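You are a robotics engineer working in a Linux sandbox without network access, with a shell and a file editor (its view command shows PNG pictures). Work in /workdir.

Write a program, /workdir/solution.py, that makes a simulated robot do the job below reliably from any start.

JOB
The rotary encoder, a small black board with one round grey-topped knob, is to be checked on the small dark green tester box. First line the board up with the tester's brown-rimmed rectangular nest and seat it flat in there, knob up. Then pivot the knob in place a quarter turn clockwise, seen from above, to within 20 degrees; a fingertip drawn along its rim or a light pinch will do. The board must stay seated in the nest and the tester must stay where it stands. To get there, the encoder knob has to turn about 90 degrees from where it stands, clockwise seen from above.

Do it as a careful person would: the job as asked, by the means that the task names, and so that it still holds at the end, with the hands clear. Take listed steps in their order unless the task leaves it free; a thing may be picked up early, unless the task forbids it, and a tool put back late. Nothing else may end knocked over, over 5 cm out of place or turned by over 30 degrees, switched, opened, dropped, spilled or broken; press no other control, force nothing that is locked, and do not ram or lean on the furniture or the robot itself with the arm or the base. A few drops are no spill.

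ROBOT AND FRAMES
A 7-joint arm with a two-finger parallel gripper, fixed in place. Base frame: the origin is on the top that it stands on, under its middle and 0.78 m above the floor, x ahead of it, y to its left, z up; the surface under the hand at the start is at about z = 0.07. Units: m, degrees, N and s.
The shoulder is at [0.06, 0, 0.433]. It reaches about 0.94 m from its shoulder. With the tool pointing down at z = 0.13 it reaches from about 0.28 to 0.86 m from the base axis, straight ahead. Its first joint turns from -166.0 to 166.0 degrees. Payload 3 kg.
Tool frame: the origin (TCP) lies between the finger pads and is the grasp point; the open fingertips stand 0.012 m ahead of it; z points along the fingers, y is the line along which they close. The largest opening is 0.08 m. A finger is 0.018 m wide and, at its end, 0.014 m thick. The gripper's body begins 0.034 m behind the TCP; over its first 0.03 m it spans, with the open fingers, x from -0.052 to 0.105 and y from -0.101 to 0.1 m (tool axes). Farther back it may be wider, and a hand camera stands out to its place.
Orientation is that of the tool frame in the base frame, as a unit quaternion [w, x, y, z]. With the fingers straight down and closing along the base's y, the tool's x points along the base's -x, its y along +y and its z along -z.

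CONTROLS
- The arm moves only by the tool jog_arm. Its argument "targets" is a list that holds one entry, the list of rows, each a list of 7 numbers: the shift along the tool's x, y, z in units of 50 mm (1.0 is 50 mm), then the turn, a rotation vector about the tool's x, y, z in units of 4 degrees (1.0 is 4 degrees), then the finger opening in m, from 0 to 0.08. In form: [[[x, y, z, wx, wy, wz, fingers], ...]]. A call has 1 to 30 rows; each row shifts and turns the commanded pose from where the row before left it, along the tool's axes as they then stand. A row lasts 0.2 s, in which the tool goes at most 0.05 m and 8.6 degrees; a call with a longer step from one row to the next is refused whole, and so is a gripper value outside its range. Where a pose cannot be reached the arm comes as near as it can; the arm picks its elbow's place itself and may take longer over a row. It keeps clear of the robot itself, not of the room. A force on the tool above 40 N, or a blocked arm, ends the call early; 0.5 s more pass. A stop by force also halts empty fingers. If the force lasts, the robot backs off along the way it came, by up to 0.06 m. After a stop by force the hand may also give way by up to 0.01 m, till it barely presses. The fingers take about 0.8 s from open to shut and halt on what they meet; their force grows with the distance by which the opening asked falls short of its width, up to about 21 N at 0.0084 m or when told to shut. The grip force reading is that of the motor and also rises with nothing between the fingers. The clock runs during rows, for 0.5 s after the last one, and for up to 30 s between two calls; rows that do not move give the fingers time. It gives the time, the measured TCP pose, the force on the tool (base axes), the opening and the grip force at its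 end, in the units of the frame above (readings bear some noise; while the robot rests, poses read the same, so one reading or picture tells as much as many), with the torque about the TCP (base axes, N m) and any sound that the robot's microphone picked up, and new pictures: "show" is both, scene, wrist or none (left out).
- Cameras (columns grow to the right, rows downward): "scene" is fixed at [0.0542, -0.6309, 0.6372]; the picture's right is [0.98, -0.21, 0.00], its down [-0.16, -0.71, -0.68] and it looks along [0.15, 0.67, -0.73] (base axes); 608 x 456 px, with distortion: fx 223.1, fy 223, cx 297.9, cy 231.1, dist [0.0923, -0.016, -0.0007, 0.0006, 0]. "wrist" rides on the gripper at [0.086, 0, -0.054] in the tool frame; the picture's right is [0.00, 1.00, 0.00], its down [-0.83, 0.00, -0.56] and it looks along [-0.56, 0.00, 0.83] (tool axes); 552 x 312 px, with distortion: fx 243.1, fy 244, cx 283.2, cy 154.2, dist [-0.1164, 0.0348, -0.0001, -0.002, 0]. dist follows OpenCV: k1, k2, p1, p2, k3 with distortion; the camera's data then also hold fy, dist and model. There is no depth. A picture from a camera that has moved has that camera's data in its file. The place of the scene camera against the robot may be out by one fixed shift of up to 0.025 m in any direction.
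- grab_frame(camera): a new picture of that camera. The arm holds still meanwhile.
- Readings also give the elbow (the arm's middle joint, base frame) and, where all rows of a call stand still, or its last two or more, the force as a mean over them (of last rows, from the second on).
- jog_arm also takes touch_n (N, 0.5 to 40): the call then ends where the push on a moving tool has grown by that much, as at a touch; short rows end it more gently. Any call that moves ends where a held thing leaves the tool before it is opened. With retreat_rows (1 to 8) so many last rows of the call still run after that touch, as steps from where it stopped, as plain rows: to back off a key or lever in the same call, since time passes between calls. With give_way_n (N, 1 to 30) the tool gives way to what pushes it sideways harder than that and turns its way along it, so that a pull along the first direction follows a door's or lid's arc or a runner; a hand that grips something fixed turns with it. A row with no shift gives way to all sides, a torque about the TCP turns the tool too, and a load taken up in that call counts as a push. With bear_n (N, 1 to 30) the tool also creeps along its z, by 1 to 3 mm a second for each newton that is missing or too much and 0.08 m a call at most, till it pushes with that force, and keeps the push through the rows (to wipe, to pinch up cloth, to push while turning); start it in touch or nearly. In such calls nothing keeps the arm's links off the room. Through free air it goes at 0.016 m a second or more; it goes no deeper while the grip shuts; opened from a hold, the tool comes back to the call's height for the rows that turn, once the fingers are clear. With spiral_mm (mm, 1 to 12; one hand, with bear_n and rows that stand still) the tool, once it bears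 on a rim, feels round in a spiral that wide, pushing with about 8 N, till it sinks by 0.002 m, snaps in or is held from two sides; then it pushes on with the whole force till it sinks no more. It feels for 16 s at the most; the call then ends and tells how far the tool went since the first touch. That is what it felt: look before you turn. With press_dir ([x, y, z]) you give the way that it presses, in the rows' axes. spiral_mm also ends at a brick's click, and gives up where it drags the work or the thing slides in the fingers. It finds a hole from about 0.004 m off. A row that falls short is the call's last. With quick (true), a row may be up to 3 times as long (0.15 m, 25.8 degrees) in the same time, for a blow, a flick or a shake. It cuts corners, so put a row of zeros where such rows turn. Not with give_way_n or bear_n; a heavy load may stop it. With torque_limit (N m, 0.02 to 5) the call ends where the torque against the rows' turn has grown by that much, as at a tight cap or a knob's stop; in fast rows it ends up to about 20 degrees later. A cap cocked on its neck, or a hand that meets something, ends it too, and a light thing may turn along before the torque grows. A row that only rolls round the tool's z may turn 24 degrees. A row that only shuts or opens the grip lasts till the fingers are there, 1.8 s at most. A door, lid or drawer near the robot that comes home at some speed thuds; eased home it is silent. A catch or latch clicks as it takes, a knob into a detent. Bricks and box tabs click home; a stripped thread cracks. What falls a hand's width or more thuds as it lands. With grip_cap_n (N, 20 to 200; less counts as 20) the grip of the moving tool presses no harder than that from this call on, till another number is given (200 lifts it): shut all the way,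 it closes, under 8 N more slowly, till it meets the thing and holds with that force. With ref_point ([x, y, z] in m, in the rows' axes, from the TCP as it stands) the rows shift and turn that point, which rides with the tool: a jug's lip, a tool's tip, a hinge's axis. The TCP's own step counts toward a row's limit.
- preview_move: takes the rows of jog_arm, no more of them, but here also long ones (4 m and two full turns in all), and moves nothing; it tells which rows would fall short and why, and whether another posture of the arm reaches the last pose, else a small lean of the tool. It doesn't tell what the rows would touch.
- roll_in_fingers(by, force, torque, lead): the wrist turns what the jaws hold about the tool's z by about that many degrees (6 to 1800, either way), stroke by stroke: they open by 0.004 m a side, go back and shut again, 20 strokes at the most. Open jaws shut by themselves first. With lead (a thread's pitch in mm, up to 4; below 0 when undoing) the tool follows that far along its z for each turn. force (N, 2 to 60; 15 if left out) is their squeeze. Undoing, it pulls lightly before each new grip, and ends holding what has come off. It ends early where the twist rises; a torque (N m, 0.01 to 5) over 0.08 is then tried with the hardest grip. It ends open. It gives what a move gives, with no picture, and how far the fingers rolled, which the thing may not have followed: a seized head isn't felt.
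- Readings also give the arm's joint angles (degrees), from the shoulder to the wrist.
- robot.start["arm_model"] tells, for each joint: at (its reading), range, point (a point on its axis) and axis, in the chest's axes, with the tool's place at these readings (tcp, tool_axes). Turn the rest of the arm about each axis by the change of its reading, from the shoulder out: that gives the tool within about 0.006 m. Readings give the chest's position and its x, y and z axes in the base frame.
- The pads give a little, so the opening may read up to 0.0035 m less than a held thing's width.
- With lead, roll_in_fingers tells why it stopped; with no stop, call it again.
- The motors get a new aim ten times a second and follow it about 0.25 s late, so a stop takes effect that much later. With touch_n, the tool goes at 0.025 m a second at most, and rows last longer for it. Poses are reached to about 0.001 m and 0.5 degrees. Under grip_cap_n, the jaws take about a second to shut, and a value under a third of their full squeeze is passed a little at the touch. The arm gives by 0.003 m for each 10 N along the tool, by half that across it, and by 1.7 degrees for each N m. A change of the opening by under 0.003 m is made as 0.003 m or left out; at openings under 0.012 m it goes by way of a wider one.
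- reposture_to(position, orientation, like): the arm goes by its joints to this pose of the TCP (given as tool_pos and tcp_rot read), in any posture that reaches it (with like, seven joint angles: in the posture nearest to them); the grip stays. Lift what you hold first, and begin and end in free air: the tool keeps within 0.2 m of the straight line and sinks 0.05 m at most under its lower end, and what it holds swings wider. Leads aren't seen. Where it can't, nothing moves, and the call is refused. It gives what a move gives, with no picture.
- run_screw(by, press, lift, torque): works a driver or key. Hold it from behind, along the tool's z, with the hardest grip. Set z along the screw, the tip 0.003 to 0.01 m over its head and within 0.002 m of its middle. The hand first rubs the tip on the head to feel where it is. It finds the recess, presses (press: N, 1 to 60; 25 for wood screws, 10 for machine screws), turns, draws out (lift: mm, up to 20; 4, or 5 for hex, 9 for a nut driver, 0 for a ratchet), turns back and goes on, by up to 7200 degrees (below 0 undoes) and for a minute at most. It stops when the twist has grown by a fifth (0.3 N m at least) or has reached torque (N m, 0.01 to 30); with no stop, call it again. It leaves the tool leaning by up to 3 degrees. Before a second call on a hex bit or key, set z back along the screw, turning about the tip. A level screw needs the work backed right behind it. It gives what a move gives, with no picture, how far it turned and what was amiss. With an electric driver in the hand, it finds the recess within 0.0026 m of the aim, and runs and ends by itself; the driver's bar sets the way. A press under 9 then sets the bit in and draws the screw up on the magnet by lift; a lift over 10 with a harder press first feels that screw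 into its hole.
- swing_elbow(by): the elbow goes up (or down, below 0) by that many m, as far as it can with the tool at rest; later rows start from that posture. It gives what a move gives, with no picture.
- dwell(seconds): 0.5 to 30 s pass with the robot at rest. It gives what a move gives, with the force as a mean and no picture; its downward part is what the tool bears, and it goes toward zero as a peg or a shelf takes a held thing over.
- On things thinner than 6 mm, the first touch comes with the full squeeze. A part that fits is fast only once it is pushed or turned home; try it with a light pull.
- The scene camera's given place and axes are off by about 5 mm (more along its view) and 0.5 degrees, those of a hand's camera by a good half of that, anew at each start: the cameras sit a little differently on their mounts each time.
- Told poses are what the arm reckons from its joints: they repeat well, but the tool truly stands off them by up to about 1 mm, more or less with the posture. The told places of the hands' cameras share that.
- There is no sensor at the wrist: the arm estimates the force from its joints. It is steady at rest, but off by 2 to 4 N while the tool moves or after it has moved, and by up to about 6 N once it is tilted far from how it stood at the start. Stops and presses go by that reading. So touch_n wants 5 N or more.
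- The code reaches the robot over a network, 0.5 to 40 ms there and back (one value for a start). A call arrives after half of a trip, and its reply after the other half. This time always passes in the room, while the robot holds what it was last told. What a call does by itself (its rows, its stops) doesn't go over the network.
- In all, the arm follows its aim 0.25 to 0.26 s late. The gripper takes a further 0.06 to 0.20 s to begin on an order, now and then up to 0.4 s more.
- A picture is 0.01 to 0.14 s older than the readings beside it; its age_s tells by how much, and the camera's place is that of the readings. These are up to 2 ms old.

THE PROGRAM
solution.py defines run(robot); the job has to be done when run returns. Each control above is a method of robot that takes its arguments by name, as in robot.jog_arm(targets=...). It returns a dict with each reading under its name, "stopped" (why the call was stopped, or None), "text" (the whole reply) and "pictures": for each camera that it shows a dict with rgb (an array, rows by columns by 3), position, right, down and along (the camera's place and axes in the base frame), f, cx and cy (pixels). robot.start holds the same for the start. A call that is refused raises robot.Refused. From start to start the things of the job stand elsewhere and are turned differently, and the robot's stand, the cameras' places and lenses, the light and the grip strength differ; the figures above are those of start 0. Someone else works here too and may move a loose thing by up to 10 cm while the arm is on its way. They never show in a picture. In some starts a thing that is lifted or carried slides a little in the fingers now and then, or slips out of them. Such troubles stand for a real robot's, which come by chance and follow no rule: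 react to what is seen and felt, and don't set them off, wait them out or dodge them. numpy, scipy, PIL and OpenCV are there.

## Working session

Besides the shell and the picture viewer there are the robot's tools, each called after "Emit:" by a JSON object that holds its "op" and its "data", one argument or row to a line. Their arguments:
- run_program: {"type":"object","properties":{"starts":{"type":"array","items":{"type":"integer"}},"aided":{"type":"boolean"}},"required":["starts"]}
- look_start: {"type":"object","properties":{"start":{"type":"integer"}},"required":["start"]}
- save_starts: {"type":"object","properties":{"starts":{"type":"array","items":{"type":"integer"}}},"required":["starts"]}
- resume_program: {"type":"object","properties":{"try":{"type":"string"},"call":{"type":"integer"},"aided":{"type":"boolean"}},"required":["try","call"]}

Start 0 reads:
time_s: 0.0
tool_pos: [0.3972, -0.2782, 0.4041]
tcp_rot: [0.0, 0.0, 1.0, 0.0]
wrist_force: [0.0, 0.0, 0.0]
ft_torque: [0.0, 0.0, 0.0]
gripper_width: 0.08
grip_force: 0.0
joint angles: [1.8, -22.3, -39.5, 141.0, -16.6, 57.7, -26.5]
elbow: [0.001, -0.0541, 0.7498]
chest position: [-0.0003, 0.0, 0.4328]
chest axes: [[1.0, 0.0004, 0.0], [-0.0004, 1.0, 0.0], [0.0, 0.0, 1.0]]
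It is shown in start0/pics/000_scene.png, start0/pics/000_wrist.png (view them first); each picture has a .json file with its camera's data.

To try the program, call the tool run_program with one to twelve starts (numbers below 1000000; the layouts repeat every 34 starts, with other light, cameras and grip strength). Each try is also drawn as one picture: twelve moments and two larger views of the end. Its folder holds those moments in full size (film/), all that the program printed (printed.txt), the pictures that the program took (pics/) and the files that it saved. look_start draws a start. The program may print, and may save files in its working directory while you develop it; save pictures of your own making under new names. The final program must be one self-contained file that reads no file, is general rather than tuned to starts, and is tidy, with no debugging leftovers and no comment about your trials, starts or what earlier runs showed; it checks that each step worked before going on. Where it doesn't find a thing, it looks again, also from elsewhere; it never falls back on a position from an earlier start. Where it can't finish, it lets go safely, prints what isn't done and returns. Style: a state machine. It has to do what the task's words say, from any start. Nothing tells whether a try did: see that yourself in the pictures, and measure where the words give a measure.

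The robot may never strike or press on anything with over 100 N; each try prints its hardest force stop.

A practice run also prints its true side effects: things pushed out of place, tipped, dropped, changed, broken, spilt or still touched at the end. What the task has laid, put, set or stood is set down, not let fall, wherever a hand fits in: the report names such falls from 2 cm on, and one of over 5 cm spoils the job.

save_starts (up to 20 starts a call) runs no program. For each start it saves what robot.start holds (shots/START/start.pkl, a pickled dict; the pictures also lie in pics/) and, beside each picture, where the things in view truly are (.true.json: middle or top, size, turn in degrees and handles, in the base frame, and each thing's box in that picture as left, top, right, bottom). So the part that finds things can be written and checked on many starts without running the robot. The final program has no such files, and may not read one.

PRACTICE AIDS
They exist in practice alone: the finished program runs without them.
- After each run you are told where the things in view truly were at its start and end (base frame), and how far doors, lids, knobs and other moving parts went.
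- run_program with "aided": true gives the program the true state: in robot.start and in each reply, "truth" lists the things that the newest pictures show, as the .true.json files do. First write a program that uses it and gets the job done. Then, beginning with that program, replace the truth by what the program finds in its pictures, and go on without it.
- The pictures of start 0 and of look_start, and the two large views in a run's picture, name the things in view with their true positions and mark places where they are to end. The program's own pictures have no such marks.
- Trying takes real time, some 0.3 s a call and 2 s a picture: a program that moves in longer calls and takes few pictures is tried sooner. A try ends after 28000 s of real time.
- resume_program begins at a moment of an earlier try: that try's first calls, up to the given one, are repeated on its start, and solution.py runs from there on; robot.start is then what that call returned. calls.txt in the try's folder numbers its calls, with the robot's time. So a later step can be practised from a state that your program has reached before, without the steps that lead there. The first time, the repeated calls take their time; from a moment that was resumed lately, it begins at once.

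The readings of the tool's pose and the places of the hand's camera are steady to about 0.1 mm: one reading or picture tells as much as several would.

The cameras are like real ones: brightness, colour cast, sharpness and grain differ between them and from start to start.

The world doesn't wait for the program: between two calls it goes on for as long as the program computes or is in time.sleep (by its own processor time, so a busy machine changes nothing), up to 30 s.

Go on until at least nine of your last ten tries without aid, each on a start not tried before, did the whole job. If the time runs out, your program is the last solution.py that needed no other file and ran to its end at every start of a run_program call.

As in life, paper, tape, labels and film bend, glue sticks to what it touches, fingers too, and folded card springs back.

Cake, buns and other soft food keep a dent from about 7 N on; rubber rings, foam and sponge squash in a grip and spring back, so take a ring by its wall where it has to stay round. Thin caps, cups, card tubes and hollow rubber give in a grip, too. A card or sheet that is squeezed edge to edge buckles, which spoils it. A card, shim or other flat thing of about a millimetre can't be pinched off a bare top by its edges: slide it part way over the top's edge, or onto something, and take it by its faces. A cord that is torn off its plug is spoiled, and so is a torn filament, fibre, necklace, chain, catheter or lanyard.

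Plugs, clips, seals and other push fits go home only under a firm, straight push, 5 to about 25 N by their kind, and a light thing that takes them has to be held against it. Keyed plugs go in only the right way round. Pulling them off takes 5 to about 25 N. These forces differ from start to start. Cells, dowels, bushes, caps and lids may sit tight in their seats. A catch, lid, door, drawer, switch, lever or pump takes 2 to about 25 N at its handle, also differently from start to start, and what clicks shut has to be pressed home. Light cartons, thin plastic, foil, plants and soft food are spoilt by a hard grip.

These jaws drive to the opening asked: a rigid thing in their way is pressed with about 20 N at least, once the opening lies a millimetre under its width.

```bash
cd /workdir; ls -laR . | head -50; cat start0/pics/*.json; python3 -c "import cv2, scipy, numpy; print(cv2.__version__, scipy.__version__, numpy.__version__)"; nproc; free -g
```

```text
.:
total 16
drwxr-xr-x  4 agent agent 4096 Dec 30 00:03 .
drwxr-xr-x 22 root  root  4096 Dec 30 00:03 ..
drwxr-xr-x  2 agent agent 4096 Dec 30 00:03 pics
drwxr-xr-x  3 agent agent 4096 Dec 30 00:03 start0

./pics:
total 8
drwxr-xr-x 2 agent agent 4096 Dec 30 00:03 .
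drwxr-xr-x 4 agent agent 4096 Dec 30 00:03 ..

./start0:
total 12
drwxr-xr-x 3 agent agent 4096 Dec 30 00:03 .
drwxr-xr-x 4 agent agent 4096 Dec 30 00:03 ..
drwxr-xr-x 2 agent agent 4096 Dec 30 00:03 pics

./start0/pics:
total 736
drwxr-xr-x 2 agent agent   4096 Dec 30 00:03 .
drwxr-xr-x 3 agent agent   4096 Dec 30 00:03 ..
-rw-r--r-- 1 agent agent    274 Jan  1  1970 000_scene.json
-rw-r--r-- 1 agent agent 440128 Jan  1  1970 000_scene.png
-rw-r--r-- 1 agent agent    275 Jan  1  1970 000_wrist.json
-rw-r--r-- 1 agent agent 293898 Jan  1  1970 000_wrist.png
{"position": [0.0542, -0.6309, 0.6372], "right": [0.977, -0.213, 0.0], "down": [-0.1553, -0.712, -0.6848], "along": [0.1459, 0.6691, -0.7287], "f": 223.1, "cx": 297.9, "cy": 231.1, "fy": 223.0, "dist": [0.0923, -0.016, -0.0007, 0.0006, 0], "model": "radial", "age_s": 0.066}{"position": [0.3117, -0.2772, 0.4581], "right": [-0.0016, 1.0, 0.0002], "down": [0.8266, 0.0012, 0.5628], "along": [0.5628, 0.0011, -0.8266], "f": 243.1, "cx": 283.2, "cy": 154.2, "fy": 244.0, "dist": [-0.1164, 0.0348, -0.0001, -0.002, 0], "model": "radial", "age_s": 0.047}4.12.0 1.16.1 2.3.5
2
               total        used        free      shared  buff/cache   available
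Mem:               3           0           3           0           0           3
Swap:              0           0           0
```

View /workdir/start0/pics/000_scene.png

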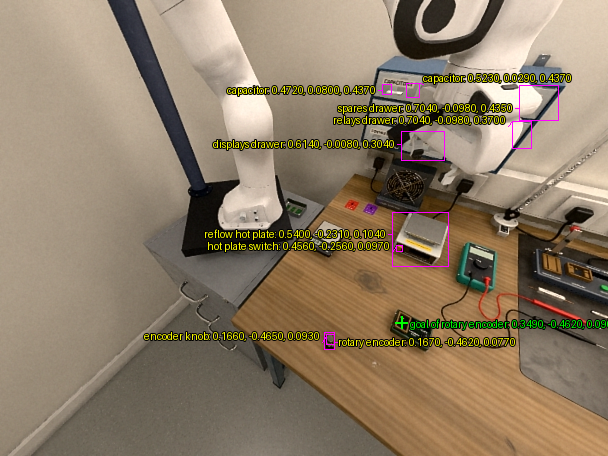

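View /workdir/start0/pics/000_wrist.png

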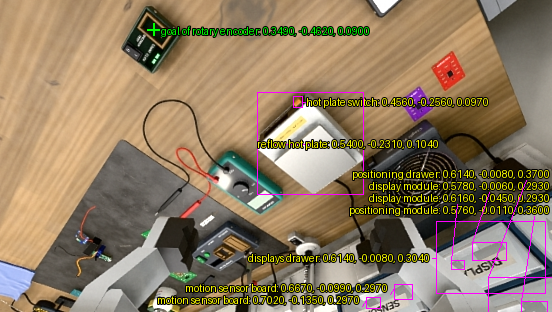

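Emit:
{"op": "save_starts", "data": {
  "starts": [0,1,2,3,4,5,6,7,8,9,10,11,12,13,14,15,16,17,18,19]
}}

```text
shots/0: start.pkl, pics/000_scene.true.json, pics/000_wrist.true.json
shots/1: start.pkl, pics/000_scene.true.json, pics/000_wrist.true.json
shots/2: start.pkl, pics/000_scene.true.json, pics/000_wrist.true.json
shots/3: start.pkl, pics/000_scene.true.json, pics/000_wrist.true.json
shots/4: start.pkl, pics/000_scene.true.json, pics/000_wrist.true.json
shots/5: start.pkl, pics/000_scene.true.json, pics/000_wrist.true.json
shots/6: start.pkl, pics/000_scene.true.json, pics/000_wrist.true.json
shots/7: start.pkl, pics/000_scene.true.json, pics/000_wrist.true.json
shots/8: start.pkl, pics/000_scene.true.json, pics/000_wrist.true.json
shots/9: start.pkl, pics/000_scene.true.json, pics/000_wrist.true.json
shots/10: start.pkl, pics/000_scene.true.json, pics/000_wrist.true.json
shots/11: start.pkl, pics/000_scene.true.json, pics/000_wrist.true.json
shots/12: start.pkl, pics/000_scene.true.json, pics/000_wrist.true.json
shots/13: start.pkl, pics/000_scene.true.json, pics/000_wrist.true.json
shots/14: start.pkl, pics/000_scene.true.json, pics/000_wrist.true.json
shots/15: start.pkl, pics/000_scene.true.json, pics/000_wrist.true.json
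shots/16: start.pkl, pics/000_scene.true.json, pics/000_wrist.true.json
shots/17: start.pkl, pics/000_scene.true.json, pics/000_wrist.true.json
shots/18: start.pkl, pics/000_scene.true.json, pics/000_wrist.true.json
shots/19: start.pkl, pics/000_scene.true.json, pics/000_wrist.true.json
```

```bash
cd /workdir; ls -R shots/0; cat shots/0/pics/000_scene.true.json; echo; cat shots/0/pics/000_wrist.true.json; python3 -c "
import pickle
s=pickle.load(open('shots/0/start.pkl','rb'))
for k,v in s.items():
    if k=='pictures':
        for c,p in v.items(): print(c,{a:(b if a!='rgb' else b.shape) for a,b in p.items()})
    else: print(k,v)
"
```

```text
shots/0:
pics
start.pkl

shots/0/pics:
000_scene.json
000_scene.png
000_scene.true.json
000_wrist.json
000_wrist.png
000_wrist.true.json
{"time_s": 0.0, "things": [{"name": "rotary encoder", "centre": [0.167, -0.462, 0.077], "size": [0.019, 0.034, 0.015], "yaw": -14.0, "tilt": 0, "foot_top_z": [0.07, 0.085], "box": [324, 332, 334, 349]}, {"name": "encoder nest", "top": [0.349, -0.462, 0.09], "size": [0.021, 0.037], "yaw": -45.0}, {"name": "encoder knob", "centre": [0.166, -0.465, 0.093], "handles": [[0.166, -0.465, 0.094]], "moves": "turns", "axis": [0.0, 0.0, -1.0], "pivot": [0.166, -0.465, 0.07], "now": 0.0, "shut_open": [0.0, 360.0], "box": [326, 334, 334, 344]}, {"name": "hot plate switch", "centre": [0.456, -0.256, 0.097], "moves": "turns", "axis": [-0.71, 0.71, 0.0], "pivot": [0.457, -0.254, 0.097], "now": -12.0, "shut_open": [-12.0, 12.0], "box": [396, 245, 402, 251]}, {"name": "positioning module", "centre": [0.576, -0.011, 0.36], "size": [0.022, 0.023, 0.006], "yaw": -44.0, "tilt": 0, "foot_top_z": [0.356, 0.363]}, {"name": "capacitor", "centre": [0.523, 0.029, 0.437], "size": [0.022, 0.022, 0.03], "yaw": -45.0, "tilt":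 0, "foot_top_z": [0.422, 0.452], "box": [406, 83, 419, 97]}, {"name": "display module", "centre": [0.616, -0.045, 0.293], "size": [0.035, 0.033, 0.011], "yaw": -42.0, "tilt": 13, "foot_top_z": [0.284, 0.302]}, {"name": "motion sensor board", "centre": [0.667, -0.099, 0.297], "size": [0.018, 0.023, 0.013], "yaw": -39.0, "tilt": 1, "foot_top_z": [0.29, 0.304]}, {"name": "reflow hot plate", "centre": [0.54, -0.231, 0.104], "size": [0.12, 0.154, 0.067], "yaw": -45.0, "tilt": 0, "foot_top_z": [0.07, 0.137], "box": [392, 212, 448, 266]}, {"name": "display module", "centre": [0.578, -0.006, 0.293], "size": [0.035, 0.033, 0.011], "yaw": -46.0, "tilt": 13, "foot_top_z": [0.284, 0.302]}, {"name": "positioning drawer", "centre": [0.614, -0.008, 0.37], "handles": [[0.557, -0.066, 0.369]], "moves": "slides", "axis": [-0.71, -0.71, 0.0], "now": 0.0, "shut_open": [0.0, 0.115]}, {"name": "motion sensor board", "centre": [0.702, -0.135, 0.297], "size": [0.018, 0.023, 0.013], "yaw": -37.0, "tilt": 1, "foot_top_z": [0.29, 0.304]}, {"name": "spares drawer", "centre": [0.704, -0.098, 0.435], "handles": [[0.646, -0.155, 0.435]], "moves": "slides", "axis": [-0.71, -0.71, 0.0], "now": 0.0, "shut_open": [0.0, 0.115], "box": [519, 85, 558, 120]}, {"name": "relays drawer", "centre": [0.704, -0.098, 0.37], "handles": [[0.646, -0.155, 0.369]], "moves": "slides", "axis": [-0.71, -0.71, 0.0], "now": 0.0, "shut_open": [0.0, 0.115], "box": [512, 121, 531, 148]}, {"name": "displays drawer", "centre": [0.614, -0.008, 0.304], "handles": [[0.557, -0.066, 0.304]], "moves": "slides", "axis": [-0.71, -0.71, 0.0], "now": 0.0, "shut_open": [0.0, 0.115], "box": [401, 131, 444, 160]}, {"name": "capacitor", "centre": [0.472, 0.08, 0.437], "size": [0.022, 0.022, 0.03], "yaw": -44.0, "tilt": 0, "foot_top_z": [0.422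, 0.452], "box": [382, 84, 391, 94]}]}
{"time_s": 0.0, "things": [{"name": "rotary encoder", "centre": [0.167, -0.462, 0.077], "size": [0.019, 0.034, 0.015], "yaw": -14.0, "tilt": 0, "foot_top_z": [0.07, 0.085]}, {"name": "encoder nest", "top": [0.349, -0.462, 0.09], "size": [0.021, 0.037], "yaw": -45.0}, {"name": "encoder knob", "centre": [0.166, -0.465, 0.093], "handles": [[0.166, -0.465, 0.094]], "moves": "turns", "axis": [0.0, 0.0, -1.0], "pivot": [0.166, -0.465, 0.07], "now": 0.0, "shut_open": [0.0, 360.0]}, {"name": "hot plate switch", "centre": [0.456, -0.256, 0.097], "moves": "turns", "axis": [-0.71, 0.71, 0.0], "pivot": [0.457, -0.254, 0.097], "now": -12.0, "shut_open": [-12.0, 12.0], "box": [293, 96, 302, 107]}, {"name": "positioning module", "centre": [0.576, -0.011, 0.36], "size": [0.022, 0.023, 0.006], "yaw": -44.0, "tilt": 0, "foot_top_z": [0.356, 0.363], "box": [521, 301, 547, 315]}, {"name": "capacitor", "centre": [0.523, 0.029, 0.437], "size": [0.022, 0.022, 0.03], "yaw": -45.0, "tilt": 0, "foot_top_z": [0.422, 0.452]}, {"name": "display module", "centre": [0.616, -0.045, 0.293], "size": [0.035, 0.033, 0.011], "yaw": -42.0, "tilt": 13, "foot_top_z": [0.284, 0.302], "box": [451, 260, 464, 269]}, {"name": "motion sensor board", "centre": [0.667, -0.099, 0.297], "size": [0.018, 0.023, 0.013], "yaw": -39.0, "tilt": 1, "foot_top_z": [0.29, 0.304], "box": [394, 284, 412, 299]}, {"name": "reflow hot plate", "centre": [0.54, -0.231, 0.104], "size": [0.12, 0.154, 0.067], "yaw": -45.0, "tilt": 0, "foot_top_z": [0.07, 0.137], "box": [257, 92, 363, 194]}, {"name": "display module", "centre": [0.578, -0.006, 0.293], "size": [0.035, 0.033, 0.011], "yaw": -46.0, "tilt": 13, "foot_top_z": [0.284, 0.302], "box": [472, 242, 506, 260]}, {"name": "positioning drawer", "centre":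 [0.614, -0.008, 0.37], "handles": [[0.557, -0.066, 0.369]], "moves": "slides", "axis": [-0.71, -0.71, 0.0], "now": 0.0, "shut_open": [0.0, 0.115], "box": [488, 277, 564, 316]}, {"name": "motion sensor board", "centre": [0.702, -0.135, 0.297], "size": [0.018, 0.023, 0.013], "yaw": -37.0, "tilt": 1, "foot_top_z": [0.29, 0.304], "box": [366, 297, 380, 308]}, {"name": "spares drawer", "centre": [0.704, -0.098, 0.435], "handles": [[0.646, -0.155, 0.435]], "moves": "slides", "axis": [-0.71, -0.71, 0.0], "now": 0.0, "shut_open": [0.0, 0.115]}, {"name": "relays drawer", "centre": [0.704, -0.098, 0.37], "handles": [[0.646, -0.155, 0.369]], "moves": "slides", "axis": [-0.71, -0.71, 0.0], "now": 0.0, "shut_open": [0.0, 0.115]}, {"name": "displays drawer", "centre": [0.614, -0.008, 0.304], "handles": [[0.557, -0.066, 0.304]], "moves": "slides", "axis": [-0.71, -0.71, 0.0], "now": 0.0, "shut_open": [0.0, 0.115], "box": [436, 221, 545, 293]}, {"name": "capacitor", "centre": [0.472, 0.08, 0.437], "size": [0.022, 0.022, 0.03], "yaw": -44.0, "tilt": 0, "foot_top_z": [0.422, 0.452]}]}stopped None
text time_s: 0.0
tool_pos: [0.3972, -0.2782, 0.4041]
tcp_rot: [0.0, 0.0, 1.0, 0.0]
wrist_force: [0.0, 0.0, 0.0]
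ft_torque: [0.0, 0.0, 0.0]
gripper_width: 0.08
grip_force: 0.0
joint angles: [1.8, -22.3, -39.5, 141.0, -16.6, 57.7, -26.5]
elbow: [0.001, -0.0541, 0.7498]
chest position: [-0.0003, 0.0, 0.4328]
chest axes: [[1.0, 0.0004, 0.0], [-0.0004, 1.0, 0.0], [0.0, 0.0, 1.0]]
time_s 0.0
tool_pos [0.3972, -0.2782, 0.4041]
tcp_rot [0.0, 0.0, 1.0, 0.0]
wrist_force [0.0, 0.0, 0.0]
ft_torque [0.0, 0.0, 0.0]
gripper_width 0.08
grip_force 0.0
joint angles [1.8, -22.3, -39.5, 141.0, -16.6, 57.7, -26.5]
elbow [0.001, -0.0541, 0.7498]
chest position [-0.0003, 0.0, 0.4328]
chest axes [[1.0, 0.0004, 0.0], [-0.0004, 1.0, 0.0], [0.0, 0.0, 1.0]]
scene {'position': array([ 0.0542, -0.6309,  0.6372]), 'right': array([ 0.977, -0.213,  0.   ]), 'down': array([-0.1553, -0.712 , -0.6848]), 'along': array([ 0.1459,  0.6691, -0.7287]), 'f': 223.1, 'cx': 297.9, 'cy': 231.1, 'fy': 223.0, 'dist': array([ 0.0923, -0.016 , -0.0007,  0.0006,  0.    ]), 'model': 'radial', 'age_s': 0.066, 'rgb': (456, 608, 3)}
wrist {'position': array([ 0.3117, -0.2772,  0.4581]), 'right': array([-1.6e-03,  1.0e+00,  2.0e-04]), 'down': array([0.8266, 0.0012, 0.5628]), 'along': array([ 0.5628,  0.0011, -0.8266]), 'f': 243.1, 'cx': 283.2, 'cy': 154.2, 'fy': 244.0, 'dist': array([-1.164e-01,  3.480e-02, -1.000e-04, -2.000e-03,  0.000e+00]), 'model': 'radial', 'age_s': 0.047, 'rgb': (312, 552, 3)}
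arm_model {'at': [1.79, -22.29, -39.5, 140.98, -16.58, 57.67, -26.51], 'range': [[-164.0, 164.0], [-99.0, 99.0], [-164.0, 164.0], [6.0, 174.0], [-164.0, 164.0], [-33.0, 179.0], [-209.0, 119.0]], 'point': [[0.06, 0.0, 0.0], [0.06, 0.0, 0.0], [-0.0598, -0.0037, 0.2924], [0.0007, -0.0543, 0.3166], [0.3185, -0.2391, 0.1781], [0.3185, -0.2391, 0.1781], [0.3973, -0.2784, 0.0711]], 'axis': [[0.0, 0.0, 1.0], [-0.0312, 0.9995, 0.0], [-0.379, -0.0118, 0.9253], [0.5642, 0.7896, 0.2412], [0.7563, -0.3771, -0.5346], [0.4462, 0.8949, 0.0001], [0.0003, -0.0001, -1.0]], 'slides': [False, False, False, False, False, False, False], 'tcp': [0.3973, -0.2784, -0.0289], 'tool_axes': [[-1.0, -0.0001, -0.0003], [-0.0001, 1.0, -0.0001], [0.0003, -0.0001, -1.0]]}
```

Emit:
{"op": "save_starts", "data": {
  "starts": [20,21,22,23,24,25,26,27,28,29,30,31,32,33]
}}

```text
shots/20: start.pkl, pics/000_scene.true.json, pics/000_wrist.true.json
shots/21: start.pkl, pics/000_scene.true.json, pics/000_wrist.true.json
shots/22: start.pkl, pics/000_scene.true.json, pics/000_wrist.true.json
shots/23: start.pkl, pics/000_scene.true.json, pics/000_wrist.true.json
shots/24: start.pkl, pics/000_scene.true.json, pics/000_wrist.true.json
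shots/25: start.pkl, pics/000_scene.true.json, pics/000_wrist.true.json
shots/26: start.pkl, pics/000_scene.true.json, pics/000_wrist.true.json
shots/27: start.pkl, pics/000_scene.true.json, pics/000_wrist.true.json
shots/28: start.pkl, pics/000_scene.true.json, pics/000_wrist.true.json
shots/29: start.pkl, pics/000_scene.true.json, pics/000_wrist.true.json
shots/30: start.pkl, pics/000_scene.true.json, pics/000_wrist.true.json
shots/31: start.pkl, pics/000_scene.true.json, pics/000_wrist.true.json
shots/32: start.pkl, pics/000_scene.true.json, pics/000_wrist.true.json
shots/33: start.pkl, pics/000_scene.true.json, pics/000_wrist.true.json
```

```bash
cd /workdir; cat > tab.py <<'E'
import pickle,json,glob,sys,numpy as np
for i in sorted(int(p.split('/')[1]) for p in glob.glob('shots/*')):
    s=pickle.load(open(f'shots/{i}/start.pkl','rb'))
    t=json.load(open(f'shots/{i}/pics/000_scene.true.json'))['things']
    w=json.load(open(f'shots/{i}/pics/000_wrist.true.json'))['things']
    d={x['name']:x for x in w}; d.update({x['name']:x for x in t})
    e=d.get('rotary encoder',{}); n=d.get('encoder nest',{}); k=d.get('encoder knob',{})
    print(i,'tool',s['tool_pos'],s['tcp_rot'],'enc',e.get('centre'),e.get('size'),e.get('yaw'),e.get('foot_top_z'),'nest',n.get('top'),n.get('size'),n.get('yaw'),'knob',k.get('centre'),k.get('now'),'cam',s['pictures']['scene']['position'],s['pictures']['scene']['f'],s['pictures']['scene']['rgb'].shape,s['pictures']['wrist']['f'],s['pictures']['wrist']['rgb'].shape)
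E
python3 tab.py
```

```text
0 tool [0.3972, -0.2782, 0.4041] [0.0, 0.0, 1.0, 0.0] enc [0.167, -0.462, 0.077] [0.019, 0.034, 0.015] -14.0 [0.07, 0.085] nest [0.349, -0.462, 0.09] [0.021, 0.037] -45.0 knob [0.166, -0.465, 0.093] 0.0 cam [ 0.0542 -0.6309  0.6372] 223.1 (456, 608, 3) 243.1 (312, 552, 3)
1 tool [0.4359, -0.1732, 0.3945] [-0.001, 0.001, 1.0, 0.001] enc [0.232, -0.49, 0.077] [0.019, 0.034, 0.015] -11.0 [0.07, 0.085] nest [0.345, -0.529, 0.09] [0.021, 0.037] -45.0 knob [0.231, -0.493, 0.093] 0.0 cam [ 0.0676 -0.4967  0.7958] 301.1 (456, 608, 3) 243.1 (312, 552, 3)
2 tool [0.0088, -0.4419, 0.3753] [0.001, 0.0, 1.0, 0.0] enc [0.28, -0.677, 0.077] [0.019, 0.034, 0.015] -152.0 [0.07, 0.085] nest [0.345, -0.599, 0.09] [0.021, 0.037] -45.0 knob [0.279, -0.674, 0.093] 0.0 cam [ 0.3829 -0.4994  0.6352] 250.5 (456, 608, 3) 243.1 (312, 552, 3)
3 tool [0.2037, -0.3547, 0.3752] [0.0, 0.0, 1.0, 0.0] enc [0.407, -0.174, 0.077] [0.019, 0.034, 0.015] -137.0 [0.07, 0.085] nest [0.635, 0.02, 0.09] [0.021, 0.037] 0.0 knob [0.405, -0.172, 0.093] 0.0 cam [ 0.3951 -0.629   0.6394] 263.4 (456, 608, 3) 243.1 (312, 552, 3)
4 tool [0.2945, -0.3226, 0.3498] [0.0, -0.001, 1.0, 0.0] enc [0.288, -0.625, 0.077] [0.019, 0.034, 0.015] -9.0 [0.07, 0.085] nest [0.425, -0.59, 0.09] [0.021, 0.037] -45.0 knob [0.287, -0.628, 0.093] 0.0 cam [ 0.056  -0.6368  0.7935] 274.8 (456, 608, 3) 243.1 (312, 552, 3)
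5 tool [0.2367, -0.3663, 0.3837] [0.002, 0.002, 1.0, 0.0] enc [0.143, -0.506, 0.077] [0.019, 0.034, 0.015] 54.0 [0.07, 0.085] nest [0.331, -0.515, 0.09] [0.021, 0.037] -45.0 knob [0.145, -0.508, 0.093] 0.0 cam [ 0.3972 -0.4884  0.6321] 296.2 (456, 608, 3) 243.1 (312, 552, 3)
6 tool [0.2542, -0.4152, 0.4193] [0.0, 0.0, 1.0, 0.0] enc [0.223, -0.536, 0.077] [0.019, 0.034, 0.015] 5.0 [0.07, 0.085] nest [0.34, -0.605, 0.09] [0.021, 0.037] -45.0 knob [0.223, -0.539, 0.093] 0.0 cam [ 0.3857 -0.6404  0.6352] 244.1 (456, 608, 3) 243.1 (312, 552, 3)
7 tool [-0.0265, -0.5209, 0.3774] [0.0, -0.001, 1.0, 0.0] enc [0.196, -0.623, 0.077] [0.019, 0.034, 0.015] -106.0 [0.07, 0.085] nest [0.336, -0.52, 0.09] [0.021, 0.037] -45.0 knob [0.193, -0.622, 0.093] 0.0 cam [ 0.3831 -0.6458  0.6354] 244.2 (456, 608, 3) 243.1 (312, 552, 3)
8 tool [0.3717, -0.175, 0.3621] [0.0, 0.0, 1.0, -0.001] enc [0.244, -0.699, 0.077] [0.019, 0.034, 0.015] 165.0 [0.07, 0.085] nest [0.345, -0.599, 0.09] [0.021, 0.037] -45.0 knob [0.245, -0.696, 0.093] 0.0 cam [ 0.0608 -0.6417  0.7929] 256.2 (456, 608, 3) 243.1 (312, 552, 3)
9 tool [-0.1691, -0.4696, 0.4244] [0.0, -0.001, 1.0, 0.0] enc [0.223, -0.611, 0.077] [0.019, 0.034, 0.015] 27.0 [0.07, 0.085] nest [0.354, -0.538, 0.09] [0.021, 0.037] -45.0 knob [0.224, -0.614, 0.093] 0.0 cam [ 0.3842 -0.5045  0.7947] 219.9 (456, 608, 3) 243.1 (312, 552, 3)
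10 tool [-0.2509, -0.4394, 0.3898] [0.0, 0.0, 1.0, 0.0] enc [0.111, -0.627, 0.077] [0.019, 0.034, 0.015] -36.0 [0.07, 0.085] nest [0.357, -0.659, 0.09] [0.021, 0.037] -45.0 knob [0.109, -0.629, 0.093] 0.0 cam [ 0.045  -0.6419  0.7911] 232.8 (456, 608, 3) 243.1 (312, 552, 3)
11 tool [0.3304, -0.3619, 0.3598] [-0.001, -0.001, 1.0, 0.0] enc [0.105, -0.642, 0.077] [0.019, 0.034, 0.015] 39.0 [0.07, 0.085] nest [0.323, -0.693, 0.09] [0.021, 0.037] -45.0 knob [0.107, -0.644, 0.093] 0.0 cam [ 0.2257 -0.4949  0.6305] 220.7 (456, 608, 3) 243.1 (312, 552, 3)
12 tool [0.39, -0.2947, 0.4368] [0.001, 0.0, 1.0, 0.0] enc [0.025, -0.456, 0.077] [0.019, 0.034, 0.015] -119.0 [0.07, 0.085] nest [0.32, -0.503, 0.09] [0.021, 0.037] -45.0 knob [0.022, -0.455, 0.093] 0.0 cam [ 0.2217 -0.6302  0.6376] 275.8 (456, 608, 3) 243.1 (312, 552, 3)
13 tool [0.3211, -0.3554, 0.3812] [0.0, 0.0, 1.0, 0.0] enc [0.285, -0.573, 0.077] [0.019, 0.034, 0.015] -67.0 [0.07, 0.085] nest [0.352, -0.593, 0.09] [0.021, 0.037] -45.0 knob [0.282, -0.574, 0.093] 0.0 cam [ 0.069  -0.648   0.6369] 248.9 (456, 608, 3) 243.1 (312, 552, 3)
14 tool [0.394, -0.2705, 0.3495] [0.0, 0.0, 1.0, 0.001] enc [0.242, -0.588, 0.077] [0.019, 0.034, 0.015] 51.0 [0.07, 0.085] nest [0.386, -0.559, 0.09] [0.021, 0.037] -45.0 knob [0.245, -0.59, 0.093] 0.0 cam [ 0.0642 -0.4888  0.636 ] 282.8 (456, 608, 3) 243.1 (312, 552, 3)
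15 tool [0.0787, -0.3751, 0.4134] [0.0, 0.0, 1.0, 0.0] enc [0.156, -0.5, 0.077] [0.019, 0.034, 0.015] 18.0 [0.07, 0.085] nest [0.325, -0.508, 0.09] [0.021, 0.037] -45.0 knob [0.156, -0.503, 0.093] 0.0 cam [ 0.3827 -0.4973  0.6354] 260.2 (456, 608, 3) 243.1 (312, 552, 3)
16 tool [0.3527, -0.3989, 0.3614] [0.0, 0.0, 1.0, 0.0] enc [0.305, -0.527, 0.077] [0.019, 0.034, 0.015] -92.0 [0.07, 0.085] nest [0.395, -0.549, 0.09] [0.021, 0.037] -45.0 knob [0.302, -0.527, 0.093] 0.0 cam [ 0.2205 -0.6325  0.6355] 232.0 (456, 608, 3) 243.1 (312, 552, 3)
17 tool [-0.1401, -0.3659, 0.399] [0.0, 0.0, 1.0, 0.0] enc [0.216, -0.592, 0.077] [0.019, 0.034, 0.015] -100.0 [0.07, 0.085] nest [0.358, -0.471, 0.09] [0.021, 0.037] -45.0 knob [0.213, -0.592, 0.093] 0.0 cam [ 0.0518 -0.6373  0.7926] 266.0 (456, 608, 3) 243.1 (312, 552, 3)
18 tool [0.0738, -0.5109, 0.4332] [0.0, -0.001, 1.0, 0.0] enc [0.046, -0.475, 0.077] [0.019, 0.034, 0.015] -132.0 [0.07, 0.085] nest [0.316, -0.499, 0.09] [0.021, 0.037] -45.0 knob [0.044, -0.472, 0.093] 0.0 cam [ 0.3799 -0.6451  0.6384] 220.2 (456, 608, 3) 243.1 (312, 552, 3)
19 tool [0.0959, -0.4779, 0.4196] [0.0, -0.001, 1.0, 0.001] enc [0.189, -0.478, 0.077] [0.019, 0.034, 0.015] -94.0 [0.07, 0.085] nest [0.342, -0.603, 0.09] [0.021, 0.037] -45.0 knob [0.185, -0.478, 0.093] 0.0 cam [ 0.3835 -0.4959  0.6351] 240.4 (456, 608, 3) 243.1 (312, 552, 3)
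20 tool [-0.0547, -0.539, 0.4498] [0.0, -0.001, 1.0, -0.001] enc [0.201, -0.455, 0.077] [0.019, 0.034, 0.015] -113.0 [0.07, 0.085] nest [0.327, -0.547, 0.09] [0.021, 0.037] -45.0 knob [0.198, -0.454, 0.093] 0.0 cam [ 0.3897 -0.6364  0.7951] 304.0 (456, 608, 3) 243.1 (312, 552, 3)
21 tool [0.146, -0.4715, 0.4373] [0.0, -0.001, 1.0, 0.0] enc [0.249, -0.71, 0.077] [0.019, 0.034, 0.015] 138.0 [0.07, 0.085] nest [0.33, -0.514, 0.09] [0.021, 0.037] -45.0 knob [0.251, -0.708, 0.093] 0.0 cam [ 0.3895 -0.6345  0.6365] 209.1 (456, 608, 3) 243.1 (312, 552, 3)
22 tool [0.1017, -0.381, 0.3977] [0.0, 0.0, 1.0, 0.0] enc [0.22, -0.49, 0.077] [0.019, 0.034, 0.015] 60.0 [0.07, 0.085] nest [0.362, -0.475, 0.09] [0.021, 0.037] -45.0 knob [0.222, -0.492, 0.093] 0.0 cam [ 0.3838 -0.4987  0.6346] 268.2 (456, 608, 3) 243.1 (312, 552, 3)
23 tool [-0.0034, -0.5573, 0.3816] [0.001, 0.001, 1.0, 0.0] enc [0.23, -0.634, 0.077] [0.019, 0.034, 0.015] -80.0 [0.07, 0.085] nest [0.322, -0.694, 0.09] [0.021, 0.037] -45.0 knob [0.227, -0.635, 0.093] 0.0 cam [ 0.3864 -0.4921  0.6342] 216.9 (456, 608, 3) 243.1 (312, 552, 3)
24 tool [0.4443, -0.1949, 0.3736] [0.0, 0.0, 1.0, 0.0] enc [0.205, -0.502, 0.077] [0.019, 0.034, 0.015] 42.0 [0.07, 0.085] nest [0.325, -0.508, 0.09] [0.021, 0.037] -45.0 knob [0.207, -0.504, 0.093] 0.0 cam [ 0.0654 -0.4947  0.7946] 230.8 (456, 608, 3) 243.1 (312, 552, 3)
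25 tool [0.0611, -0.5277, 0.4466] [0.0, 0.0, 1.0, 0.0] enc [0.244, -0.489, 0.077] [0.019, 0.034, 0.015] -28.0 [0.07, 0.085] nest [0.337, -0.537, 0.09] [0.021, 0.037] -45.0 knob [0.243, -0.491, 0.093] 0.0 cam [ 0.2099 -0.6358  0.6355] 229.6 (456, 608, 3) 243.1 (312, 552, 3)
26 tool [-0.0437, -0.4299, 0.4018] [0.0, 0.0, 1.0, 0.0] enc [0.259, -0.593, 0.077] [0.019, 0.034, 0.015] -97.0 [0.07, 0.085] nest [0.34, -0.453, 0.09] [0.021, 0.037] -45.0 knob [0.256, -0.592, 0.093] 0.0 cam [ 0.2181 -0.6362  0.7931] 301.9 (456, 608, 3) 243.1 (312, 552, 3)
27 tool [0.3744, -0.3388, 0.4099] [0.001, -0.001, 1.0, 0.0] enc [0.131, -0.523, 0.077] [0.019, 0.034, 0.015] 164.0 [0.07, 0.085] nest [0.369, -0.481, 0.09] [0.021, 0.037] -45.0 knob [0.132, -0.52, 0.093] 0.0 cam [ 0.2228 -0.6314  0.6367] 266.0 (456, 608, 3) 243.1 (312, 552, 3)
28 tool [0.0641, -0.4326, 0.3509] [0.001, 0.004, 1.0, -0.001] enc [0.313, -0.639, 0.077] [0.019, 0.034, 0.015] -154.0 [0.07, 0.085] nest [0.349, -0.532, 0.09] [0.021, 0.037] -45.0 knob [0.311, -0.636, 0.093] 0.0 cam [ 0.394  -0.6383  0.7927] 306.7 (456, 608, 3) 243.1 (312, 552, 3)
29 tool [0.1008, -0.5235, 0.3847] [0.001, 0.0, 1.0, 0.002] enc [0.166, -0.459, 0.077] [0.019, 0.034, 0.015] -114.0 [0.07, 0.085] nest [0.329, -0.513, 0.09] [0.021, 0.037] -45.0 knob [0.164, -0.457, 0.093] 0.0 cam [ 0.2128 -0.6424  0.6315] 245.7 (456, 608, 3) 243.1 (312, 552, 3)
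30 tool [0.3925, -0.2963, 0.4003] [0.0, -0.001, 1.0, -0.001] enc [0.084, -0.465, 0.077] [0.019, 0.034, 0.015] 78.0 [0.07, 0.085] nest [0.357, -0.541, 0.09] [0.021, 0.037] -45.0 knob [0.087, -0.466, 0.093] 0.0 cam [ 0.0575 -0.4974  0.7906] 222.2 (456, 608, 3) 243.1 (312, 552, 3)
31 tool [0.0181, -0.4942, 0.3889] [-0.001, 0.0, 1.0, 0.0] enc [0.208, -0.536, 0.077] [0.019, 0.034, 0.015] 1.0 [0.07, 0.085] nest [0.418, -0.602, 0.09] [0.021, 0.037] -45.0 knob [0.208, -0.539, 0.093] 0.0 cam [ 0.3892 -0.6425  0.7927] 306.2 (456, 608, 3) 243.1 (312, 552, 3)
32 tool [0.4455, -0.1922, 0.373] [0.0, 0.0, 1.0, 0.0] enc [0.284, -0.665, 0.077] [0.019, 0.034, 0.015] 93.0 [0.07, 0.085] nest [0.349, -0.595, 0.09] [0.021, 0.037] -45.0 knob [0.287, -0.665, 0.093] 0.0 cam [ 0.2278 -0.4957  0.7909] 274.8 (456, 608, 3) 243.1 (312, 552, 3)
33 tool [0.3615, -0.3242, 0.4267] [0.0, 0.0, 1.0, 0.0] enc [0.069, -0.408, 0.077] [0.019, 0.034, 0.015] -15.0 [0.07, 0.085] nest [0.339, -0.452, 0.09] [0.021, 0.037] -45.0 knob [0.069, -0.411, 0.093] 0.0 cam [ 0.0539 -0.6287  0.6394] 304.7 (456, 608, 3) 243.1 (312, 552, 3)
```

```bash
cd /workdir; mkdir -p view; cat > mont.py <<'E'
import pickle,json,sys,numpy as np,cv2
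ids=[int(a) for a in sys.argv[2:]]
ims=[]
for i in ids:
    s=pickle.load(open(f'shots/{i}/start.pkl','rb'))
    im=s['pictures']['scene']['rgb'][:,:,::-1].copy()
    cv2.putText(im,str(i),(5,20),0,0.7,(0,255,255),2)
    ims.append(im)
while len(ims)%3: ims.append(ims[0]*0)
cv2.imwrite(sys.argv[1],np.vstack([np.hstack(ims[k:k+3]) for k in range(0,len(ims),3)]))
E
python3 mont.py view/m1.png 1 2 3 4 5 6 7 8 9;python3 mont.py view/m2.png 10 11 12 13 16 18 21 23 33
```

```text
(no output)
```

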